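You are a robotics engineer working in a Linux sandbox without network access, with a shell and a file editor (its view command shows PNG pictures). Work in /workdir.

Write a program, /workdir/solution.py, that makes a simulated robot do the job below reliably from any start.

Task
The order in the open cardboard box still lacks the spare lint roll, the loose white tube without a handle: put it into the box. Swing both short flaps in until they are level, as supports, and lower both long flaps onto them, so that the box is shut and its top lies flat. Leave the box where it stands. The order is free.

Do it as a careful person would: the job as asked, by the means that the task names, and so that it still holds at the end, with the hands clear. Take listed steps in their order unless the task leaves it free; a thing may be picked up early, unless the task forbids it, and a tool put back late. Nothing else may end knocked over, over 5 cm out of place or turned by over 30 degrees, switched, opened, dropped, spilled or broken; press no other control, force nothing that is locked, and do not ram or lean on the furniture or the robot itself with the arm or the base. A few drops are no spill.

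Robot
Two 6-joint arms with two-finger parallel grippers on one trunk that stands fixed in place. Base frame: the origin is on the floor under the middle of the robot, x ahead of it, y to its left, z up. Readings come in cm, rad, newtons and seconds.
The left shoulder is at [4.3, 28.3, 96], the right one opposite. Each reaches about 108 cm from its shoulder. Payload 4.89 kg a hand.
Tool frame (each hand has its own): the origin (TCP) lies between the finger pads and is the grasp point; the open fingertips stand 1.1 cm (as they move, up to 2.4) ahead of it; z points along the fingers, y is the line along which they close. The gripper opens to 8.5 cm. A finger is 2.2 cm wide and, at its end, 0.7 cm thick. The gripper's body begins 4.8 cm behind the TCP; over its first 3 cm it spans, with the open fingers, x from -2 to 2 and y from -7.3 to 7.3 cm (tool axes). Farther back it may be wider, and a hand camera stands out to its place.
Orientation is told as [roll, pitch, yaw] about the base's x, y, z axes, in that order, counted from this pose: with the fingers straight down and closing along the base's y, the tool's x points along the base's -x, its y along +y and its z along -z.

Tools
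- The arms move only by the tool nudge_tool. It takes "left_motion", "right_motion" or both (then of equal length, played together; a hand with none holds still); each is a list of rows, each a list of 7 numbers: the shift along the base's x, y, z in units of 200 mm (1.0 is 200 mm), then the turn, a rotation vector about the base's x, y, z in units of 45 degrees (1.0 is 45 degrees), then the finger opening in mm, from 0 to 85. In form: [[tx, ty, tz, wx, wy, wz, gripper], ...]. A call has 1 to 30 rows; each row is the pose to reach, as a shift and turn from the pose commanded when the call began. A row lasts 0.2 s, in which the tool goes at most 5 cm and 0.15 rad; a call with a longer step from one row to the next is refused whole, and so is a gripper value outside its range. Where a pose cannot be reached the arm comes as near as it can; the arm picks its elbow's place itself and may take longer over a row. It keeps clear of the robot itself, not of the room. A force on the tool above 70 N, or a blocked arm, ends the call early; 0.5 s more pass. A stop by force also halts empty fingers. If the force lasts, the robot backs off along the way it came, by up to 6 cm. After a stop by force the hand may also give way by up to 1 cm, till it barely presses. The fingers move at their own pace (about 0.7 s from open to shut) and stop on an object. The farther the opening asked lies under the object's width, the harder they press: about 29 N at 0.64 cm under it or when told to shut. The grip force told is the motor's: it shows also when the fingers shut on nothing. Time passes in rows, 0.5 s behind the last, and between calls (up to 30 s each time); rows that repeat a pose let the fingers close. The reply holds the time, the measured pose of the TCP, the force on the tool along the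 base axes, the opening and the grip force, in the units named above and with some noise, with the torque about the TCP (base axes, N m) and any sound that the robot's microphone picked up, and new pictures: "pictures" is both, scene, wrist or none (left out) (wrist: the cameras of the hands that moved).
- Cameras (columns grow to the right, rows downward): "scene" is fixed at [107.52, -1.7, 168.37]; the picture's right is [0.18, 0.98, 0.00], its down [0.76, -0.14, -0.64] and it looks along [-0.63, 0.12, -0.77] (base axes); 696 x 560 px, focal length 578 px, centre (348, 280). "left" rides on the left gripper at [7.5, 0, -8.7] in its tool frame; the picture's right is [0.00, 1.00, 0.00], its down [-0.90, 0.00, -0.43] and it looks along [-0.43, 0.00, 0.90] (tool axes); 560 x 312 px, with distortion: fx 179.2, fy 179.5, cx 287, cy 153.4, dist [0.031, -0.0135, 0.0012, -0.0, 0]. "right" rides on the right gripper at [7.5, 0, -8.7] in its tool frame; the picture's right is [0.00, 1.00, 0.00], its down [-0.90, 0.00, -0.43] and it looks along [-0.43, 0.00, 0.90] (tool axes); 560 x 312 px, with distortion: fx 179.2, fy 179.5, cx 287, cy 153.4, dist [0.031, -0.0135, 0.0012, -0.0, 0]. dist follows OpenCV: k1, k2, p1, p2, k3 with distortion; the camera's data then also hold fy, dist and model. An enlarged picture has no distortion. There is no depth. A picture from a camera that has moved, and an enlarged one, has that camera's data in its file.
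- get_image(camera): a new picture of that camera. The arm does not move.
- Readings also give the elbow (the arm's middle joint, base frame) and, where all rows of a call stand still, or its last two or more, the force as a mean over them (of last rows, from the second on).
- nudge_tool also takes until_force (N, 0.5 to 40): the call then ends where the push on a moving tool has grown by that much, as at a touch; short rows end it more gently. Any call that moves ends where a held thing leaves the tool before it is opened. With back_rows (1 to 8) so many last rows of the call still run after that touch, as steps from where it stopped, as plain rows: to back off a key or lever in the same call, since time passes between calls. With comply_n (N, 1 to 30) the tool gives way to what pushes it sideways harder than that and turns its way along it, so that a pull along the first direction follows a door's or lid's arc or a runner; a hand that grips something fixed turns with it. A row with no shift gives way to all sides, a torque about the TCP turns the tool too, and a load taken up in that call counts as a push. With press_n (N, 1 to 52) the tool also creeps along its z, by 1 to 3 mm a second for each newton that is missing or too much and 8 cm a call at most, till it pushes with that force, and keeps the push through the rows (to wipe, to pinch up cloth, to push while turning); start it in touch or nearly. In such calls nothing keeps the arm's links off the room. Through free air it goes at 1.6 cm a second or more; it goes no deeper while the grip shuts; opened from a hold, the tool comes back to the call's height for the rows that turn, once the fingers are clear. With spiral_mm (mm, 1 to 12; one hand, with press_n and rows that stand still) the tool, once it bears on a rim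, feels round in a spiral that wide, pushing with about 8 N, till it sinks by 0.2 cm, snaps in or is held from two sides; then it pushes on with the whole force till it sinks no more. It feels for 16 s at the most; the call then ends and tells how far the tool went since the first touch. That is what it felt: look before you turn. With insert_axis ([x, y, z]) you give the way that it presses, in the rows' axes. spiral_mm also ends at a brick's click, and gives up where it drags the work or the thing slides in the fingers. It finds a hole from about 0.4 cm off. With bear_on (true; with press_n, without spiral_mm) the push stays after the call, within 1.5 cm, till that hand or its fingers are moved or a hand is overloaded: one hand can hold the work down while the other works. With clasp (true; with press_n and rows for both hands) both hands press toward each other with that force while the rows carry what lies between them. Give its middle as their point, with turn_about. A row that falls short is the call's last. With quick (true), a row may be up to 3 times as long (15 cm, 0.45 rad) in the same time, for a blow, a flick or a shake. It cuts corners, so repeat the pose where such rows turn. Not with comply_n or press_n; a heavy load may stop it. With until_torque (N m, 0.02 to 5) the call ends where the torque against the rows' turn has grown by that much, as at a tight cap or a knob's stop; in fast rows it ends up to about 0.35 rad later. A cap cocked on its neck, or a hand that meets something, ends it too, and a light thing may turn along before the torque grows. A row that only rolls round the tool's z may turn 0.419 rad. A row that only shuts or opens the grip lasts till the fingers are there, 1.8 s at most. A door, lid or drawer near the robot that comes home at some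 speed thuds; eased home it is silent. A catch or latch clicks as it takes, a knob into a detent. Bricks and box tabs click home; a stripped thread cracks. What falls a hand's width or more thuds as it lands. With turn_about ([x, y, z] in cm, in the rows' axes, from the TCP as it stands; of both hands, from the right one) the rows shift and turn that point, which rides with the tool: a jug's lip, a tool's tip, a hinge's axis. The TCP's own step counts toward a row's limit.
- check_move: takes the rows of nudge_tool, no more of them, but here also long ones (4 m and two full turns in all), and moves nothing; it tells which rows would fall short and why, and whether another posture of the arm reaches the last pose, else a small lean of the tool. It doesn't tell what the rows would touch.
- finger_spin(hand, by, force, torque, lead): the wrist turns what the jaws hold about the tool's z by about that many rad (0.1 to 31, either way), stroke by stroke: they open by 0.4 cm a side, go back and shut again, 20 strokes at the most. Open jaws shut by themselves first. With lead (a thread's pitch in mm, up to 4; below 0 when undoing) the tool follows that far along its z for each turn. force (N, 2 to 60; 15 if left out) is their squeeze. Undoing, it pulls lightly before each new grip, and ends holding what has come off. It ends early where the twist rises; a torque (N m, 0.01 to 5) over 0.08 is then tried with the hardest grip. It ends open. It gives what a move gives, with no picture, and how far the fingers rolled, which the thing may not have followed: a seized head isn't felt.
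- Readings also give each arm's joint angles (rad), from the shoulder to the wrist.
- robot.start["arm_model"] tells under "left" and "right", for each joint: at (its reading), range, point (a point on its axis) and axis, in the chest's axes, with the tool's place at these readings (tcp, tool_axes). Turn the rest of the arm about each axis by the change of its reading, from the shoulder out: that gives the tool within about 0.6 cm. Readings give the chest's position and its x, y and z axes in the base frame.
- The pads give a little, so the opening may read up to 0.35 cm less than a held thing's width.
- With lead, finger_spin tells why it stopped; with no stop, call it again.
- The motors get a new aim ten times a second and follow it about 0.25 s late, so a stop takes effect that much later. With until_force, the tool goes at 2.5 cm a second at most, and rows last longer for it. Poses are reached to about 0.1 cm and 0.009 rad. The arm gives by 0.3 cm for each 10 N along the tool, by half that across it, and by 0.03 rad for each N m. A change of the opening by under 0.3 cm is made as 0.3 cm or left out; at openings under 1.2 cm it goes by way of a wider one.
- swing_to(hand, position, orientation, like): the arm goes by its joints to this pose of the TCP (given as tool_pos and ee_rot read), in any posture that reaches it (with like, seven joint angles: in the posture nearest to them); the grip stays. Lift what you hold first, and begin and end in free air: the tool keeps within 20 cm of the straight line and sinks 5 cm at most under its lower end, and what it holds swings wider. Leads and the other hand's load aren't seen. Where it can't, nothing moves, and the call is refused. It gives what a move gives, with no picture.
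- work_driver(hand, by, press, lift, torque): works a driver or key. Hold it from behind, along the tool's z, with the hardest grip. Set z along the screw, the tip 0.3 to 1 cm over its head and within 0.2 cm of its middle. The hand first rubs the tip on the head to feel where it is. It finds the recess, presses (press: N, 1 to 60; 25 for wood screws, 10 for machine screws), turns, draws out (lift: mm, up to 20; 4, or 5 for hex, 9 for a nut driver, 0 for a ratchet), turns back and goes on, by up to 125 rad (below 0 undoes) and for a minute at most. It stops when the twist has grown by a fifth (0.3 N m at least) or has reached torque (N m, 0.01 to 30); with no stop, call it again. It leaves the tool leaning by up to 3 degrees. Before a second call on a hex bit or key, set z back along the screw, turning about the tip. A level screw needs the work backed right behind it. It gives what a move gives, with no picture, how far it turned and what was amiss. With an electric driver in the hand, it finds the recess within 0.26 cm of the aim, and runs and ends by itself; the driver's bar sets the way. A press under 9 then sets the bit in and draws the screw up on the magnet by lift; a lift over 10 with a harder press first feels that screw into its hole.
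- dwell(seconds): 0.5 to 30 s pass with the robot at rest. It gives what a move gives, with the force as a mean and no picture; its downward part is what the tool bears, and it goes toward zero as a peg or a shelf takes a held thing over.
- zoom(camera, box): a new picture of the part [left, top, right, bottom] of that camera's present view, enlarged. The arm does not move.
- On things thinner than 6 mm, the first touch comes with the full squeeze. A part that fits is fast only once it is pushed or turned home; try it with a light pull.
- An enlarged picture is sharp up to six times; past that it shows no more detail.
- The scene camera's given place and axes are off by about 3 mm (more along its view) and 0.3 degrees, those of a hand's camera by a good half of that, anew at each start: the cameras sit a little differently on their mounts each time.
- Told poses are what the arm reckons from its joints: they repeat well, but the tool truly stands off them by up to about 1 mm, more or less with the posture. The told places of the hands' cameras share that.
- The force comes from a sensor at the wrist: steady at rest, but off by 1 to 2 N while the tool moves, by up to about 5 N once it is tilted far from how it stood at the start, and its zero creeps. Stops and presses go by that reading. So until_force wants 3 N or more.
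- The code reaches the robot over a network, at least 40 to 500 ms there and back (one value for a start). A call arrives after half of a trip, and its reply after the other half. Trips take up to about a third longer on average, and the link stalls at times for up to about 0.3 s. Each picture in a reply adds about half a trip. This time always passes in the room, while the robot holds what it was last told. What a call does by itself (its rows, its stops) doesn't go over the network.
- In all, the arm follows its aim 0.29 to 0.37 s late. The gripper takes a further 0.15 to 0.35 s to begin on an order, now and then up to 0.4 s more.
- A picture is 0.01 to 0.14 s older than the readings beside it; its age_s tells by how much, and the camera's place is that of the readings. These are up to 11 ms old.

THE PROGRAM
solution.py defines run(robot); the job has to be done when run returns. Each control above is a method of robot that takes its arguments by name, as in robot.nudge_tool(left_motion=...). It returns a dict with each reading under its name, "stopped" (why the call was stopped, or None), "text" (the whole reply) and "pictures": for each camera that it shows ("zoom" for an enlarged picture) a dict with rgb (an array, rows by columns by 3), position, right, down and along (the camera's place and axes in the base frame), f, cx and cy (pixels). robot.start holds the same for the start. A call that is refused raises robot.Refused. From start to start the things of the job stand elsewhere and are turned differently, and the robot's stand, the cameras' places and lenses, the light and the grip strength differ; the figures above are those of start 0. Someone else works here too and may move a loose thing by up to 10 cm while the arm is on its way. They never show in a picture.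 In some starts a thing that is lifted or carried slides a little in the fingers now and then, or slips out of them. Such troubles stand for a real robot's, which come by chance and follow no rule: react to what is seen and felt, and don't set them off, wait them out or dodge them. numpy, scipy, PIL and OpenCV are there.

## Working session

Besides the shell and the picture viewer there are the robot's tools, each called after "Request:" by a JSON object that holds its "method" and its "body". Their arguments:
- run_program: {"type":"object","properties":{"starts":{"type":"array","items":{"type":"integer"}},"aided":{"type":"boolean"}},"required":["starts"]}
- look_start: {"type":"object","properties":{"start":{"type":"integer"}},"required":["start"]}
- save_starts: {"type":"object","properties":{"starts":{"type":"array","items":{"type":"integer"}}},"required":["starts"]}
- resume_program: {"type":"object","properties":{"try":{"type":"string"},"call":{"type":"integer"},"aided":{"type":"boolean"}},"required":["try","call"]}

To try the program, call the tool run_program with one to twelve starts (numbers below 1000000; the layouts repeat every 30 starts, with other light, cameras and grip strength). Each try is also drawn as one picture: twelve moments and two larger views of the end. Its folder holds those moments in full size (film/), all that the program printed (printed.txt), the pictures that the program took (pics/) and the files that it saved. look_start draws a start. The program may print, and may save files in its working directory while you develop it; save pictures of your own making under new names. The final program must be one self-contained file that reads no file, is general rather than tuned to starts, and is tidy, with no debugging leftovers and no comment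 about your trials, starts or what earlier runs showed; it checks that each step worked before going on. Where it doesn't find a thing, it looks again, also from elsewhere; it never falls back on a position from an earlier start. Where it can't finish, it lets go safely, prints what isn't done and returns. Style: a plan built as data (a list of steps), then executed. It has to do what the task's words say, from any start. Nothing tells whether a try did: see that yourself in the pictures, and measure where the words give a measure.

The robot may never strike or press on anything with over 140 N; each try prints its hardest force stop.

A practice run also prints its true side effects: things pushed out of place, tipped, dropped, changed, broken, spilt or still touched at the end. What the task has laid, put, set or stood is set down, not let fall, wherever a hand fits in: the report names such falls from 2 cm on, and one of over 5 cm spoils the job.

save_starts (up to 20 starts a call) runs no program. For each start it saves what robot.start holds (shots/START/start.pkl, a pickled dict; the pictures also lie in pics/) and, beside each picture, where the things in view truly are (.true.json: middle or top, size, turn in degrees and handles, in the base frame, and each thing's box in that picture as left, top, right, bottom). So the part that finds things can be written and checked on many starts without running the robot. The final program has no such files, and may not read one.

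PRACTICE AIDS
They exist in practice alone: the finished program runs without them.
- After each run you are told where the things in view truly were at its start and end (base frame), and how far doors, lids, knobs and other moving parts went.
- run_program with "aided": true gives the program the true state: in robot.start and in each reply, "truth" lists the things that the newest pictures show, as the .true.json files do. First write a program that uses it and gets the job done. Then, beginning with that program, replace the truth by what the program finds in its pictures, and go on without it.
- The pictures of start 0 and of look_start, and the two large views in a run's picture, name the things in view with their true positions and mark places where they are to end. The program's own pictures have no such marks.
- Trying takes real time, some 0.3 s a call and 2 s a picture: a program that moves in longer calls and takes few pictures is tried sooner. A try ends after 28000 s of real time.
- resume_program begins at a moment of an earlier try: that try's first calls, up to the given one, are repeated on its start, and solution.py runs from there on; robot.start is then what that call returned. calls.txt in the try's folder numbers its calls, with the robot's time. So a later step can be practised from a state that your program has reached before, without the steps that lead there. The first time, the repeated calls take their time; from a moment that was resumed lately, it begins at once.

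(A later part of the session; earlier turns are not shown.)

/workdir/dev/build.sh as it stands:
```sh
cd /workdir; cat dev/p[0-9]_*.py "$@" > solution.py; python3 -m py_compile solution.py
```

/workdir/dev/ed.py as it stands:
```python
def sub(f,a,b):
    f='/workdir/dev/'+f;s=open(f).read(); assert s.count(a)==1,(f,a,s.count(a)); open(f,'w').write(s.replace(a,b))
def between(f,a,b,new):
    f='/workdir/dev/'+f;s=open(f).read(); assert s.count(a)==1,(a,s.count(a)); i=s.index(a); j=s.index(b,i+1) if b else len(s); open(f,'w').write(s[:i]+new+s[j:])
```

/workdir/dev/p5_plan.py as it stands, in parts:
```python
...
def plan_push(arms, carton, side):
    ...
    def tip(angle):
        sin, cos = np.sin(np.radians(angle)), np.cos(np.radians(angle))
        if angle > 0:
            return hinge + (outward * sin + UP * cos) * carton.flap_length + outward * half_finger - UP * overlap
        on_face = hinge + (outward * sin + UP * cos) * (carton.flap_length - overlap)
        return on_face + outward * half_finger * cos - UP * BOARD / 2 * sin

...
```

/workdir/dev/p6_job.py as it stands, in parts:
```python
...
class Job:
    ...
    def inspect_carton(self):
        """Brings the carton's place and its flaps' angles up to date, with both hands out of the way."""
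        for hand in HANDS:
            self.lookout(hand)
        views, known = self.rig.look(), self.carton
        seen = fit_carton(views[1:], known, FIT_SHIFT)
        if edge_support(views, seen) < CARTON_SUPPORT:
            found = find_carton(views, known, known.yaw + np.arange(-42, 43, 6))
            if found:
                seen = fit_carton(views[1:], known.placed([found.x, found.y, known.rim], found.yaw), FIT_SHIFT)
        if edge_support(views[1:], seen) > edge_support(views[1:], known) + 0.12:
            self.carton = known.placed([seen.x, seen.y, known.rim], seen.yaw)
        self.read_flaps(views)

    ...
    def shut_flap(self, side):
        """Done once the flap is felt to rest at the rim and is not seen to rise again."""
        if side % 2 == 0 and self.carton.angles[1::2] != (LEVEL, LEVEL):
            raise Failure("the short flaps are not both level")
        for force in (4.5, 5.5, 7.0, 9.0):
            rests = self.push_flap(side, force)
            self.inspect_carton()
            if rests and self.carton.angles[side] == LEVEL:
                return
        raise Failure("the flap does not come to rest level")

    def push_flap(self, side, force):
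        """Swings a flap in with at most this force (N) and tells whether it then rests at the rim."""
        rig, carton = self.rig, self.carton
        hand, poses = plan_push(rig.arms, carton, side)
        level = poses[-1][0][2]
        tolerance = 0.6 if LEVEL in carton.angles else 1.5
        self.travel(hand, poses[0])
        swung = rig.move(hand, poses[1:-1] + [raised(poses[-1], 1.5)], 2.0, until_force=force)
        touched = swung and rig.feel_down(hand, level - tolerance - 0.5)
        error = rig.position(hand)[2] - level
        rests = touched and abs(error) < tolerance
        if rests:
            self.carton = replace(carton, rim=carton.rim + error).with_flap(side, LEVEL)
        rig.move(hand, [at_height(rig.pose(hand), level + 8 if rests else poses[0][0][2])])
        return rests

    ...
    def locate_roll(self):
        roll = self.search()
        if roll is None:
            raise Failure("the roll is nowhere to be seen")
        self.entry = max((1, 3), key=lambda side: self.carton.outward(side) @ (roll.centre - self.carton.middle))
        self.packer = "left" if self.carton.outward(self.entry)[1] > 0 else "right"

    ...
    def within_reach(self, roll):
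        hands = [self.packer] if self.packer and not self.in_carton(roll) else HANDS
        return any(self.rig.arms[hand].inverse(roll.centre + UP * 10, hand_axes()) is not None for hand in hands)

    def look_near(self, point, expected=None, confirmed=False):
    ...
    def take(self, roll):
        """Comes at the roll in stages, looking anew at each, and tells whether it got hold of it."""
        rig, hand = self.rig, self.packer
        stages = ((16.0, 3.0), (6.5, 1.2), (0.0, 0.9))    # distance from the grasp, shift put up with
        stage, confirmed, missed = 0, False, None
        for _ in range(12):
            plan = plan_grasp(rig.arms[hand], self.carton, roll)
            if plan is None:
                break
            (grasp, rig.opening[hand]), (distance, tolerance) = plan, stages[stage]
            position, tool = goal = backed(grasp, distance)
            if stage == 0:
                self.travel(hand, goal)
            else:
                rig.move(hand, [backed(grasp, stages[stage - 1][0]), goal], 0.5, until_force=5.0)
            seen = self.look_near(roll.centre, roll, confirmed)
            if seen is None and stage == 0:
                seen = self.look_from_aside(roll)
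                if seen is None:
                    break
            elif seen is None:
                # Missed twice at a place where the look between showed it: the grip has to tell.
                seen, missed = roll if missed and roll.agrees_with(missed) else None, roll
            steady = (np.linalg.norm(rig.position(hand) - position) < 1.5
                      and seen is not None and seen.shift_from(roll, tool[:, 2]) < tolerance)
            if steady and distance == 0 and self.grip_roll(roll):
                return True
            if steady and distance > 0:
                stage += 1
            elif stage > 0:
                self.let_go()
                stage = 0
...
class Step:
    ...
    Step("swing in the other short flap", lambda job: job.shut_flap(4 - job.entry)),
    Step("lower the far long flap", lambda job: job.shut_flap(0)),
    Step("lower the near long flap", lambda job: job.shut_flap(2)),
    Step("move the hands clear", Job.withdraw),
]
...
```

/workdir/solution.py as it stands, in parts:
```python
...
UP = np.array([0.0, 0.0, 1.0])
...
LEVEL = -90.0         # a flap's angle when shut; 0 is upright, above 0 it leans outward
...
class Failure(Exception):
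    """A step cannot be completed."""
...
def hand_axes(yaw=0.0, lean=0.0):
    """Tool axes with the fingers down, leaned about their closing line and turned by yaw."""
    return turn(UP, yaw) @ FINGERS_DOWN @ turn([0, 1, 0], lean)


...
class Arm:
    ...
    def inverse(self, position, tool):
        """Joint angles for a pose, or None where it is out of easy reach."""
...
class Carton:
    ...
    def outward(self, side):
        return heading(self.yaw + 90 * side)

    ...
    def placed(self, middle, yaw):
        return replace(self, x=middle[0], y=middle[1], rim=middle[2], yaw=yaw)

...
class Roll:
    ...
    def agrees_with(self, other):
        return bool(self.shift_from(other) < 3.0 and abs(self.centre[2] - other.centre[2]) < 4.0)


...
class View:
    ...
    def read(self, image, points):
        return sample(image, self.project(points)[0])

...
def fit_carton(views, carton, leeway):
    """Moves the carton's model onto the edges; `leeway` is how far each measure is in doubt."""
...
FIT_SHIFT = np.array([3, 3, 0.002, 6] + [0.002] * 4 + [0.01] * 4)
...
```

```bash
cd /workdir/dev && cp ../solution.py /tmp/solution_before_tidy.py && python3 - <<'EOF'
from ed import sub
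sub("p6_job.py", """        stage, confirmed, missed = 0, False, None
""", """        stage, confirmed, missed_at = 0, False, None
""")
sub("p6_job.py", """                # Missed twice at a place where the look between showed it: the grip has to tell.
                seen, missed = roll if missed and roll.agrees_with(missed) else None, roll
""", """                # Where only the look from farther back shows the roll, twice over, the grip has to tell.
                if missed_at and roll.agrees_with(missed_at):
                    seen = roll
                missed_at = roll
""")
sub("p6_job.py", """        if side % 2 == 0 and self.carton.angles[1::2] != (LEVEL, LEVEL):
            raise Failure("the short flaps are not both level")
""", "")
sub("p6_job.py", """    def push_flap(self, side, force):
""", """    def keep_level(self, *sides):
        \"\"\"Shuts again any of these flaps that the last look showed to have risen.\"\"\"
        for side in sides:
            if self.carton.angles[side] != LEVEL:
                self.shut_flap(side)
        if any(self.carton.angles[side] != LEVEL for side in sides):
            raise Failure("the flaps do not stay level")

    def push_flap(self, side, force):
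""")
sub("p6_job.py", """    Step("lower the far long flap", lambda job: job.shut_flap(0)),
    Step("lower the near long flap", lambda job: job.shut_flap(2)),
""", """    Step("make sure that both short flaps are level", lambda job: job.keep_level(1, 3)),
    Step("lower the far long flap", lambda job: job.shut_flap(0)),
    Step("lower the near long flap", lambda job: job.shut_flap(2)),
    Step("make sure that the top lies flat", lambda job: job.keep_level(0, 2)),
""")
sub("p6_job.py", """        self.entry = max((1, 3), key=lambda side: self.carton.outward(side) @ (roll.centre - self.carton.middle))
""", """        toward_roll = roll.centre - self.carton.middle
        self.entry = max((1, 3), key=lambda side: self.carton.outward(side) @ toward_roll)
""")
sub("p6_job.py", """        return any(self.rig.arms[hand].inverse(roll.centre + UP * 10, hand_axes()) is not None for hand in hands)
""", """        over_roll = roll.centre + UP * 10, hand_axes()
        return any(self.rig.arms[hand].inverse(*over_roll) is not None for hand in hands)
""")
sub("p6_job.py", """                seen = fit_carton(views[1:], known.placed([found.x, found.y, known.rim], found.yaw), FIT_SHIFT)
""", """                guess = known.placed([found.x, found.y, known.rim], found.yaw)
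                seen = fit_carton(views[1:], guess, FIT_SHIFT)
""")
EOF
cd /workdir && sh dev/build.sh && python3 -m py_compile solution.py && diff /tmp/solution_before_tidy.py solution.py; awk 'length>110' solution.py | wc -l; python3 -m pyflakes solution.py 2>&1 | head; python3 - <<'EOF'
import ast,re
src=open('/workdir/solution.py').read()
t=ast.parse(src)
names=set()
for n in ast.walk(t):
    if isinstance(n,(ast.FunctionDef,ast.ClassDef)): names.add(n.name)
    if isinstance(n,ast.Name) and isinstance(n.ctx,ast.Store): names.add(n.id)
    if isinstance(n,ast.alias): names.add(n.asname or n.name)
print([n for n in names if len(re.findall(r'\b'+re.escape(n)+r'\b',src))<2])
print(re.findall(r'truth|open\(|pickle|import os',src))
EOF
```

```text
859c859,860
<                 seen = fit_carton(views[1:], known.placed([found.x, found.y, known.rim], found.yaw), FIT_SHIFT)
---
>                 guess = known.placed([found.x, found.y, known.rim], found.yaw)
>                 seen = fit_carton(views[1:], guess, FIT_SHIFT)
872,873d872
<         if side % 2 == 0 and self.carton.angles[1::2] != (LEVEL, LEVEL):
<             raise Failure("the short flaps are not both level")
880a880,887
>     def keep_level(self, *sides):
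>         """Shuts again any of these flaps that the last look showed to have risen."""
>         for side in sides:
>             if self.carton.angles[side] != LEVEL:
>                 self.shut_flap(side)
>         if any(self.carton.angles[side] != LEVEL for side in sides):
>             raise Failure("the flaps do not stay level")
> 
903c910,911
<         self.entry = max((1, 3), key=lambda side: self.carton.outward(side) @ (roll.centre - self.carton.middle))
---
>         toward_roll = roll.centre - self.carton.middle
>         self.entry = max((1, 3), key=lambda side: self.carton.outward(side) @ toward_roll)
922c930,931
<         return any(self.rig.arms[hand].inverse(roll.centre + UP * 10, hand_axes()) is not None for hand in hands)
---
>         over_roll = roll.centre + UP * 10, hand_axes()
>         return any(self.rig.arms[hand].inverse(*over_roll) is not None for hand in hands)
952c961
<         stage, confirmed, missed = 0, False, None
---
>         stage, confirmed, missed_at = 0, False, None
969,970c978,981
<                 # Missed twice at a place where the look between showed it: the grip has to tell.
<                 seen, missed = roll if missed and roll.agrees_with(missed) else None, roll
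---
>                 # Where only the look from farther back shows the roll, twice over, the grip has to tell.
>                 if missed_at and roll.agrees_with(missed_at):
>                     seen = roll
>                 missed_at = roll
1075a1087
>     Step("make sure that both short flaps are level", lambda job: job.keep_level(1, 3)),
1077a1090
>     Step("make sure that the top lies flat", lambda job: job.keep_level(0, 2)),
1
python3.13: No module named pyflakes
[]
[]
```

Request:
{"method": "run_program", "body": {"starts": [44,120,132,135,138,139,42,63]}}

```text
start 44: the program ran to its end; ended at 203 s after 68 calls; force stops 0; side effects: none; picture: runs/014_start44/film.png
truly, at the start (base frame, cm): spare lint roll middle [74.9, -32.3, 79.0], turned 157.0 degrees; dispatch carton left flap middle [64.0, 33.1, 102.5], turned to 7.0 degrees (shut -90.0, open 60.0); dispatch carton right flap middle [64.0, -8.9, 102.6], turned to 5.0 degrees (shut -90.0, open 60.0); dispatch carton back flap middle [80.2, 12.0, 103.0], turned to 4.0 degrees (shut -90.0, open 60.0); dispatch carton front flap middle [47.5, 12.0, 103.0], turned to 6.0 degrees (shut -90.0, open 60.0)
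truly, at the end (base frame, cm): dispatch carton left flap middle [64.0, 24.3, 94.8], turned to -90.0 degrees (shut -90.0, open 60.0); dispatch carton right flap middle [64.0, -0.4, 94.8], turned to -90.0 degrees (shut -90.0, open 60.0); dispatch carton back flap middle [71.9, 12.0, 95.2], turned to -90.0 degrees (shut -90.0, open 60.0); dispatch carton front flap middle [56.1, 12.0, 95.2], turned to -90.0 degrees (shut -90.0, open 60.0)
truly, parts that move: dispatch carton left flap turns from -90 (shut) to 60 (open) degrees: 7 at the start, -90 to 7 on the way, -90 at the end; dispatch carton right flap turns from -90 (shut) to 60 (open) degrees: 5 at the start, -90 to 5 on the way, -90 at the end; dispatch carton back flap turns from -90 (shut) to 60 (open) degrees: 4 at the start, -90 to 4 on the way, -90 at the end; dispatch carton front flap turns from -90 (shut) to 60 (open) degrees: 6 at the start, -90 to 6.1 on the way, -90 at the end; kitchen scale tare button slides from 0 (shut) to 2 (open) mm: -0 at the start, -0 to -0 on the way, -0 at the end
Done: the roll is in the carton and all four flaps lie level.

start 120: the program ran to its end; ended at 187 s after 68 calls; force stops 0; side effects: none; picture: runs/014_start120/film.png
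truly, at the start (base frame, cm): spare lint roll middle [62.6, -16.7, 79.0], turned 14.0 degrees; carton top [59.0, 12.0, 74.6], turned -90.0 degrees; dispatch carton left flap middle [59.0, 33.1, 102.5], turned to 7.0 degrees (shut -90.0, open 60.0); dispatch carton right flap middle [59.0, -8.9, 102.6], turned to 5.0 degrees (shut -90.0, open 60.0); dispatch carton back flap middle [75.2, 12.0, 103.0], turned to 4.0 degrees (shut -90.0, open 60.0); dispatch carton front flap middle [42.5, 12.0, 103.0], turned to 6.0 degrees (shut -90.0, open 60.0)
truly, at the end (base frame, cm): dispatch carton left flap middle [59.0, 24.3, 94.8], turned to -90.0 degrees (shut -90.0, open 60.0); dispatch carton right flap middle [59.0, -0.4, 94.8], turned to -90.0 degrees (shut -90.0, open 60.0); dispatch carton back flap middle [66.9, 12.0, 95.2], turned to -90.0 degrees (shut -90.0, open 60.0); dispatch carton front flap middle [51.1, 12.0, 95.2], turned to -90.0 degrees (shut -90.0, open 60.0)
truly, parts that move: dispatch carton left flap turns from -90 (shut) to 60 (open) degrees: 7 at the start, -90 to 7 on the way, -90 at the end; dispatch carton right flap turns from -90 (shut) to 60 (open) degrees: 5 at the start, -90 to 5 on the way, -90 at the end; dispatch carton back flap turns from -90 (shut) to 60 (open) degrees: 4 at the start, -90 to 4 on the way, -90 at the end; dispatch carton front flap turns from -90 (shut) to 60 (open) degrees: 6 at the start, -90 to 6.1 on the way, -90 at the end; kitchen scale tare button slides from 0 (shut) to 2 (open) mm: -0 at the start, -0 to -0 on the way, -0 at the end
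Done: the roll is in the carton and all four flaps lie level.

start 132: the program ran to its end; ended at 193 s after 69 calls; force stops 0; side effects: none; picture: runs/014_start132/film.png
truly, at the start (base frame, cm): spare lint roll middle [63.9, -39.1, 79.0], turned 134.0 degrees; carton top [59.0, 12.0, 74.6], turned -90.0 degrees; dispatch carton left flap middle [59.0, 33.1, 102.5], turned to 7.0 degrees (shut -90.0, open 60.0); dispatch carton right flap middle [59.0, -8.9, 102.6], turned to 5.0 degrees (shut -90.0, open 60.0); dispatch carton back flap middle [75.2, 12.0, 103.0], turned to 4.0 degrees (shut -90.0, open 60.0); dispatch carton front flap middle [42.5, 12.0, 103.0], turned to 6.0 degrees (shut -90.0, open 60.0)
truly, at the end (base frame, cm): dispatch carton left flap middle [59.0, 24.3, 94.8], turned to -90.0 degrees (shut -90.0, open 60.0); dispatch carton right flap middle [59.0, -0.4, 94.8], turned to -90.0 degrees (shut -90.0, open 60.0); dispatch carton back flap middle [66.9, 12.0, 95.2], turned to -90.0 degrees (shut -90.0, open 60.0); dispatch carton front flap middle [51.1, 12.0, 95.2], turned to -90.0 degrees (shut -90.0, open 60.0)
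truly, parts that move: dispatch carton left flap turns from -90 (shut) to 60 (open) degrees: 7 at the start, -90 to 7 on the way, -90 at the end; dispatch carton right flap turns from -90 (shut) to 60 (open) degrees: 5 at the start, -90 to 5 on the way, -90 at the end; dispatch carton back flap turns from -90 (shut) to 60 (open) degrees: 4 at the start, -90 to 4 on the way, -90 at the end; dispatch carton front flap turns from -90 (shut) to 60 (open) degrees: 6 at the start, -90 to 6.1 on the way, -90 at the end; kitchen scale tare button slides from 0 (shut) to 2 (open) mm: -0 at the start, -0 to -0 on the way, -0 at the end
Done: the roll is in the carton and all four flaps lie level.

start 135: the program ran to its end; ended at 220 s after 84 calls; force stops 0; side effects: none; picture: runs/014_start135/film.png
truly, at the start (base frame, cm): spare lint roll middle [62.9, -31.3, 79.0], turned 118.0 degrees; carton top [59.0, 12.0, 74.6], turned -90.0 degrees; dispatch carton left flap middle [59.0, 33.1, 102.5], turned to 7.0 degrees (shut -90.0, open 60.0); dispatch carton right flap middle [59.0, -8.9, 102.6], turned to 5.0 degrees (shut -90.0, open 60.0); dispatch carton back flap middle [75.2, 12.0, 103.0], turned to 4.0 degrees (shut -90.0, open 60.0); dispatch carton front flap middle [42.5, 12.0, 103.0], turned to 6.0 degrees (shut -90.0, open 60.0)
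truly, at the end (base frame, cm): dispatch carton left flap middle [59.0, 24.3, 94.8], turned to -90.0 degrees (shut -90.0, open 60.0); dispatch carton right flap middle [59.0, -0.4, 94.8], turned to -90.0 degrees (shut -90.0, open 60.0); dispatch carton back flap middle [66.9, 12.0, 95.2], turned to -90.0 degrees (shut -90.0, open 60.0); dispatch carton front flap middle [51.1, 12.0, 95.2], turned to -90.0 degrees (shut -90.0, open 60.0)
truly, parts that move: dispatch carton left flap turns from -90 (shut) to 60 (open) degrees: 7 at the start, -90 to 7 on the way, -90 at the end; dispatch carton right flap turns from -90 (shut) to 60 (open) degrees: 5 at the start, -90 to 5 on the way, -90 at the end; dispatch carton back flap turns from -90 (shut) to 60 (open) degrees: 4 at the start, -90 to 4 on the way, -90 at the end; dispatch carton front flap turns from -90 (shut) to 60 (open) degrees: 6 at the start, -90 to 6.1 on the way, -90 at the end
The roll slipped from the fingers over the table.
Done: the roll is in the carton and all four flaps lie level.

start 138: the program ran to its end; ended at 186 s after 68 calls; force stops 0; side effects: none; picture: runs/014_start138/film.png
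truly, at the start (base frame, cm): spare lint roll middle [60.6, -22.4, 79.0], turned -56.0 degrees; dispatch carton left flap middle [64.0, 33.1, 102.5], turned to 7.0 degrees (shut -90.0, open 60.0); dispatch carton right flap middle [64.0, -8.9, 102.6], turned to 5.0 degrees (shut -90.0, open 60.0); dispatch carton back flap middle [80.2, 12.0, 103.0], turned to 4.0 degrees (shut -90.0, open 60.0); dispatch carton front flap middle [47.5, 12.0, 103.0], turned to 6.0 degrees (shut -90.0, open 60.0)
truly, at the end (base frame, cm): dispatch carton left flap middle [64.0, 24.3, 94.8], turned to -90.0 degrees (shut -90.0, open 60.0); dispatch carton right flap middle [64.0, -0.4, 94.8], turned to -90.0 degrees (shut -90.0, open 60.0); dispatch carton back flap middle [71.9, 12.0, 95.2], turned to -90.0 degrees (shut -90.0, open 60.0); dispatch carton front flap middle [56.1, 12.0, 95.2], turned to -90.0 degrees (shut -90.0, open 60.0)
truly, parts that move: dispatch carton left flap turns from -90 (shut) to 60 (open) degrees: 7 at the start, -90 to 7 on the way, -90 at the end; dispatch carton right flap turns from -90 (shut) to 60 (open) degrees: 5 at the start, -90 to 5 on the way, -90 at the end; dispatch carton back flap turns from -90 (shut) to 60 (open) degrees: 4 at the start, -90 to 4 on the way, -90 at the end; dispatch carton front flap turns from -90 (shut) to 60 (open) degrees: 6 at the start, -90 to 6.1 on the way, -90 at the end
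Done: the roll is in the carton and all four flaps lie level.

start 139: the program ran to its end; ended at 197 s after 68 calls; force stops 0; side effects: none; picture: runs/014_start139/film.png
truly, at the start (base frame, cm): spare lint roll middle [73.1, -26.7, 79.0], turned 135.0 degrees; dispatch carton left flap middle [64.0, 28.2, 102.5], turned to 7.0 degrees (shut -90.0, open 60.0); dispatch carton right flap middle [64.0, -13.9, 102.6], turned to 5.0 degrees (shut -90.0, open 60.0); dispatch carton back flap middle [80.2, 7.0, 103.0], turned to 4.0 degrees (shut -90.0, open 60.0); dispatch carton front flap middle [47.5, 7.0, 103.0], turned to 6.0 degrees (shut -90.0, open 60.0)
truly, at the end (base frame, cm): dispatch carton left flap middle [64.0, 19.4, 94.8], turned to -90.0 degrees (shut -90.0, open 60.0); dispatch carton right flap middle [64.0, -5.3, 94.8], turned to -90.0 degrees (shut -90.0, open 60.0); dispatch carton back flap middle [71.9, 7.0, 95.2], turned to -90.0 degrees (shut -90.0, open 60.0); dispatch carton front flap middle [56.1, 7.0, 95.2], turned to -90.0 degrees (shut -90.0, open 60.0)
truly, parts that move: dispatch carton left flap turns from -90 (shut) to 60 (open) degrees: 7 at the start, -90 to 7 on the way, -90 at the end; dispatch carton right flap turns from -90 (shut) to 60 (open) degrees: 5 at the start, -90 to 5 on the way, -90 at the end; dispatch carton back flap turns from -90 (shut) to 60 (open) degrees: 4 at the start, -90 to 4 on the way, -90 at the end; dispatch carton front flap turns from -90 (shut) to 60 (open) degrees: 6 at the start, -90 to 6.1 on the way, -90 at the end; kitchen scale tare button slides from 0 (shut) to 2 (open) mm: -0 at the start, -0 to -0 on the way, -0 at the end
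Done: the roll is in the carton and all four flaps lie level.

start 42: the program ran to its end; ended at 232 s after 85 calls; force stops 0; side effects: none; picture: runs/014_start42/film.png
truly, at the start (base frame, cm): spare lint roll middle [63.9, -39.1, 79.0], turned 134.0 degrees; carton top [59.0, 12.0, 74.6], turned -90.0 degrees; dispatch carton left flap middle [59.0, 33.1, 102.5], turned to 7.0 degrees (shut -90.0, open 60.0); dispatch carton right flap middle [59.0, -8.9, 102.6], turned to 5.0 degrees (shut -90.0, open 60.0); dispatch carton back flap middle [75.2, 12.0, 103.0], turned to 4.0 degrees (shut -90.0, open 60.0); dispatch carton front flap middle [42.5, 12.0, 103.0], turned to 6.0 degrees (shut -90.0, open 60.0)
truly, at the end (base frame, cm): dispatch carton left flap middle [59.0, 24.3, 94.8], turned to -90.0 degrees (shut -90.0, open 60.0); dispatch carton right flap middle [59.0, -0.4, 94.8], turned to -90.0 degrees (shut -90.0, open 60.0); dispatch carton back flap middle [66.9, 12.0, 95.2], turned to -90.0 degrees (shut -90.0, open 60.0); dispatch carton front flap middle [51.1, 12.0, 95.2], turned to -90.0 degrees (shut -90.0, open 60.0)
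truly, parts that move: dispatch carton left flap turns from -90 (shut) to 60 (open) degrees: 7 at the start, -90 to 7 on the way, -90 at the end; dispatch carton right flap turns from -90 (shut) to 60 (open) degrees: 5 at the start, -90 to 5 on the way, -90 at the end; dispatch carton back flap turns from -90 (shut) to 60 (open) degrees: 4 at the start, -90 to 4 on the way, -90 at the end; dispatch carton front flap turns from -90 (shut) to 60 (open) degrees: 6 at the start, -90 to 6.1 on the way, -90 at the end; kitchen scale tare button slides from 0 (shut) to 2 (open) mm: -0 at the start, -0 to -0 on the way, -0 at the end
The roll slipped from the fingers over the table.
Done: the roll is in the carton and all four flaps lie level.

start 63: the program ran to its end; ended at 255 s after 87 calls; force stops 0; side effects: none; picture: runs/014_start63/film.png
truly, at the start (base frame, cm): spare lint roll middle [64.9, -48.1, 79.0], turned 175.0 degrees; carton top [59.0, 17.0, 74.6], turned -90.0 degrees; dispatch carton left flap middle [59.0, 38.1, 102.5], turned to 7.0 degrees (shut -90.0, open 60.0); dispatch carton right flap middle [59.0, -3.9, 102.6], turned to 5.0 degrees (shut -90.0, open 60.0); dispatch carton back flap middle [75.2, 17.0, 103.0], turned to 4.0 degrees (shut -90.0, open 60.0); dispatch carton front flap middle [42.5, 17.0, 103.0], turned to 6.0 degrees (shut -90.0, open 60.0)
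truly, at the end (base frame, cm): dispatch carton left flap middle [59.0, 29.3, 94.8], turned to -90.0 degrees (shut -90.0, open 60.0); dispatch carton right flap middle [59.0, 4.6, 94.8], turned to -90.0 degrees (shut -90.0, open 60.0); dispatch carton back flap middle [66.9, 17.0, 95.2], turned to -90.0 degrees (shut -90.0, open 60.0); dispatch carton front flap middle [51.1, 17.0, 95.2], turned to -90.0 degrees (shut -90.0, open 60.0)
truly, parts that move: dispatch carton left flap turns from -90 (shut) to 60 (open) degrees: 7 at the start, -90 to 7 on the way, -90 at the end; dispatch carton right flap turns from -90 (shut) to 60 (open) degrees: 5 at the start, -90 to 5 on the way, -90 at the end; dispatch carton back flap turns from -90 (shut) to 60 (open) degrees: 4 at the start, -90 to 4.1 on the way, -90 at the end; dispatch carton front flap turns from -90 (shut) to 60 (open) degrees: 6 at the start, -90 to 6.1 on the way, -90 at the end; kitchen scale tare button slides from 0 (shut) to 2 (open) mm: -0 at the start, -0 to -0 on the way, -0 at the end
The roll slipped from the fingers over the table.
Done: the roll is in the carton and all four flaps lie level.
```

```bash
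cd /workdir && ls runs | tail -12 && md5sum solution.py && cat dev/p[0-9]_*.py | md5sum && cat dev/build.sh && wc -l solution.py && awk 'length>110 {print FNR": "$0}' solution.py && tail -40 solution.py && cut -c1-200 runs/014_start135/calls.txt | sed -n 18,60p
```

```text
013_start92
013_start95
013_start96
013_start97
014_start120
014_start132
014_start135
014_start138
014_start139
014_start42
014_start44
014_start63
7e50965082601cb2c4f842d0a1f3c3a4  solution.py
7e50965082601cb2c4f842d0a1f3c3a4  -
cd /workdir; cat dev/p[0-9]_*.py "$@" > solution.py; python3 -m py_compile solution.py
1108 solution.py
717:             return hinge + (outward * sin + UP * cos) * carton.flap_length + outward * half_finger - UP * overlap
            self.set_aside()
        for hand in HANDS if self.carton else ():
            self.lookout(hand)


@dataclass(frozen=True)
class Step:
    words: str
    action: Callable[[Job], None]


PLAN = [
    Step("find the carton", Job.locate_carton),
    Step("find the spare lint roll", Job.locate_roll),
    Step("swing in the short flap beside the roll", lambda job: job.shut_flap(job.entry)),
    Step("put the roll into the carton", Job.pack_roll),
    Step("look the carton over", Job.inspect_carton),
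    Step("swing in the other short flap", lambda job: job.shut_flap(4 - job.entry)),
    Step("make sure that both short flaps are level", lambda job: job.keep_level(1, 3)),
    Step("lower the far long flap", lambda job: job.shut_flap(0)),
    Step("lower the near long flap", lambda job: job.shut_flap(2)),
    Step("make sure that the top lies flat", lambda job: job.keep_level(0, 2)),
    Step("move the hands clear", Job.withdraw),
]


def run(robot):
    job = Job(robot)
    for index, step in enumerate(PLAN):
        try:
            step.action(job)
        except (Failure, robot.Refused) as reason:
            print(f"Stopped: {reason}.")
            print("Not done:", "; ".join(rest.words for rest in PLAN[index:]))
            try:
                job.withdraw()
            except (Failure, robot.Refused) as hindrance:
                print(f"The hands could not be moved clear: {hindrance}.")
            return
    print("Done: the roll is in the carton and all four flaps lie level.")
18 46.9 s get_image
19 47.2 s get_image
20 56.5 s nudge_tool
21 56.6 s get_image
22 62.7 s nudge_tool
23 62.8 s get_image
24 66.8 s nudge_tool
25 66.9 s get_image
26 69.7 s nudge_tool
27 73.5 s nudge_tool
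28 75.2 s nudge_tool
29 78.5 s nudge_tool
30 78.6 s get_image
31 78.8 s get_image
32 79.0 s get_image
33 81.2 s get_image
34 81.4 s get_image
35 81.6 s get_image
36 89.7 s nudge_tool
37 89.8 s get_image
38 95.1 s nudge_tool
39 95.2 s get_image
40 99.2 s nudge_tool
41 99.3 s get_image
42 102.0 s nudge_tool
43 105.9 s nudge_tool
44 108.2 s nudge_tool
45 112.2 s nudge_tool
46 118.9 s nudge_tool
47 125.1 s nudge_tool
48 126.4 s nudge_tool
49 128.3 s nudge_tool
50 130.0 s nudge_tool
51 132.7 s nudge_tool
52 132.8 s get_image
53 136.1 s nudge_tool
54 139.9 s nudge_tool
55 140.0 s get_image
56 140.2 s get_image
57 140.4 s get_image
58 144.7 s nudge_tool
59 157.7 s nudge_tool
60 160.6 s nudge_tool
```

View /workdir/runs/014_start135/film.png

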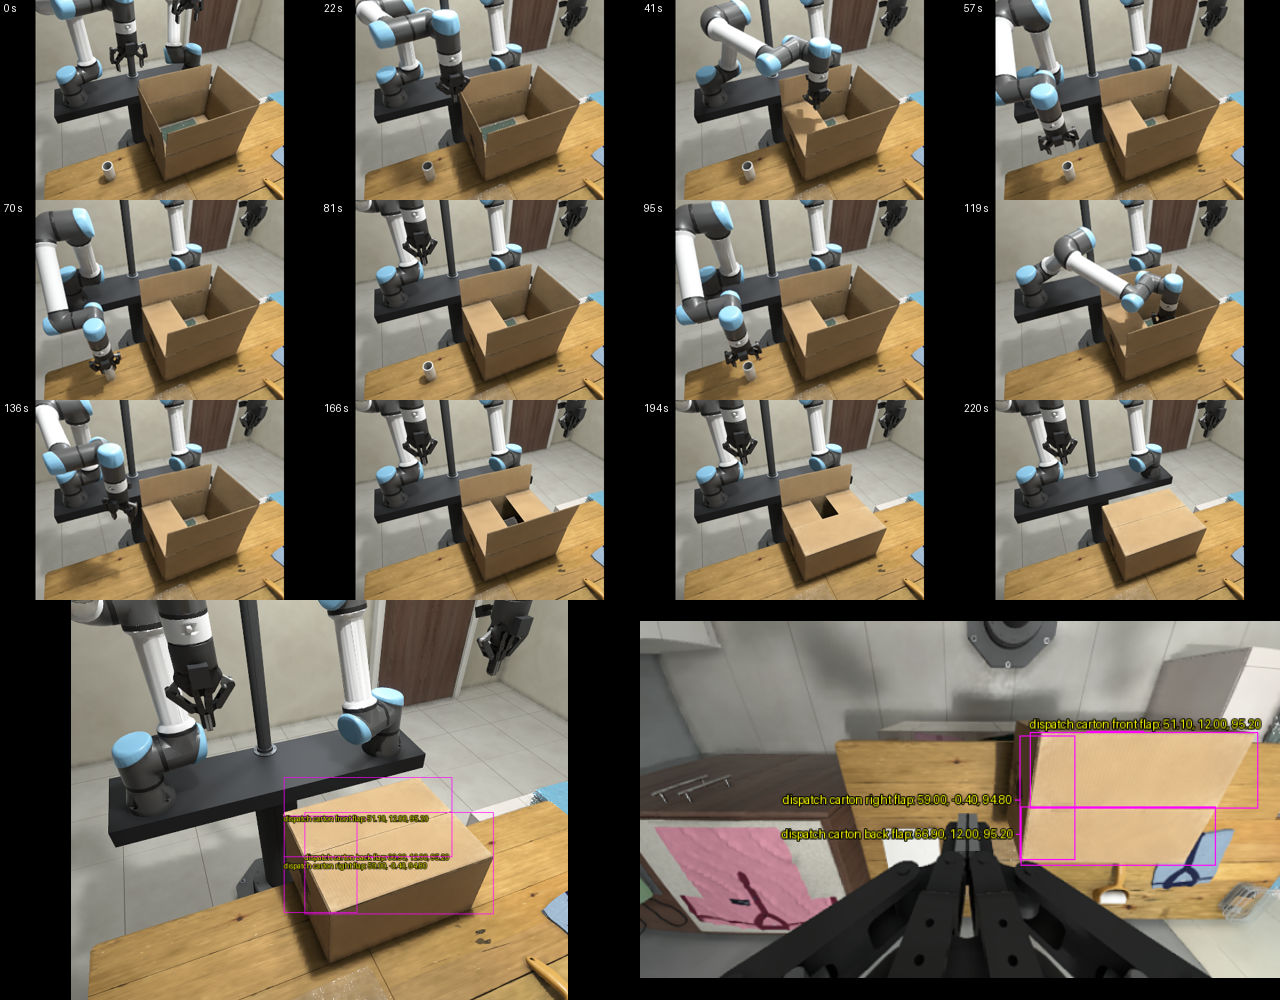

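```bash
cd /workdir/dev && python3 - <<'EOF'
from ed import sub
sub("p5_plan.py", """        if angle > 0:
            return hinge + (outward * sin + UP * cos) * carton.flap_length + outward * half_finger - UP * overlap
        on_face = hinge + (outward * sin + UP * cos) * (carton.flap_length - overlap)
""", """        away = outward * sin + UP * cos
        if angle > 0:
            return hinge + away * carton.flap_length + outward * half_finger - UP * overlap
        on_face = hinge + away * (carton.flap_length - overlap)
""")
EOF
cd /workdir && sh dev/build.sh && awk 'length>110' solution.py | wc -l && sed -n 708,724p solution.py && md5sum solution.py && cp solution.py /tmp/solution_final_candidate.py
```

```text
0

def plan_push(arms, carton, side):
    """The hand, and the poses that bring its shut fingertips behind a flap and swing it level."""
    hinge, outward = carton.wall(side).hinge, carton.outward(side)
    overlap, half_finger = 3.5, 1.2

    def tip(angle):
        sin, cos = np.sin(np.radians(angle)), np.cos(np.radians(angle))
        away = outward * sin + UP * cos
        if angle > 0:
            return hinge + away * carton.flap_length + outward * half_finger - UP * overlap
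        on_face = hinge + away * (carton.flap_length - overlap)
        return on_face + outward * half_finger * cos - UP * BOARD / 2 * sin

    arc = [tip(angle) for angle in np.linspace(max(carton.angles[side], 5.0), LEVEL, 14)]
    behind = arc[0] + outward * 3.5
    tips = [np.r_[behind[:2], carton.top + 3.5], behind, *arc]
e5a07c873b8784583f5e46093aac93a3  solution.py
```

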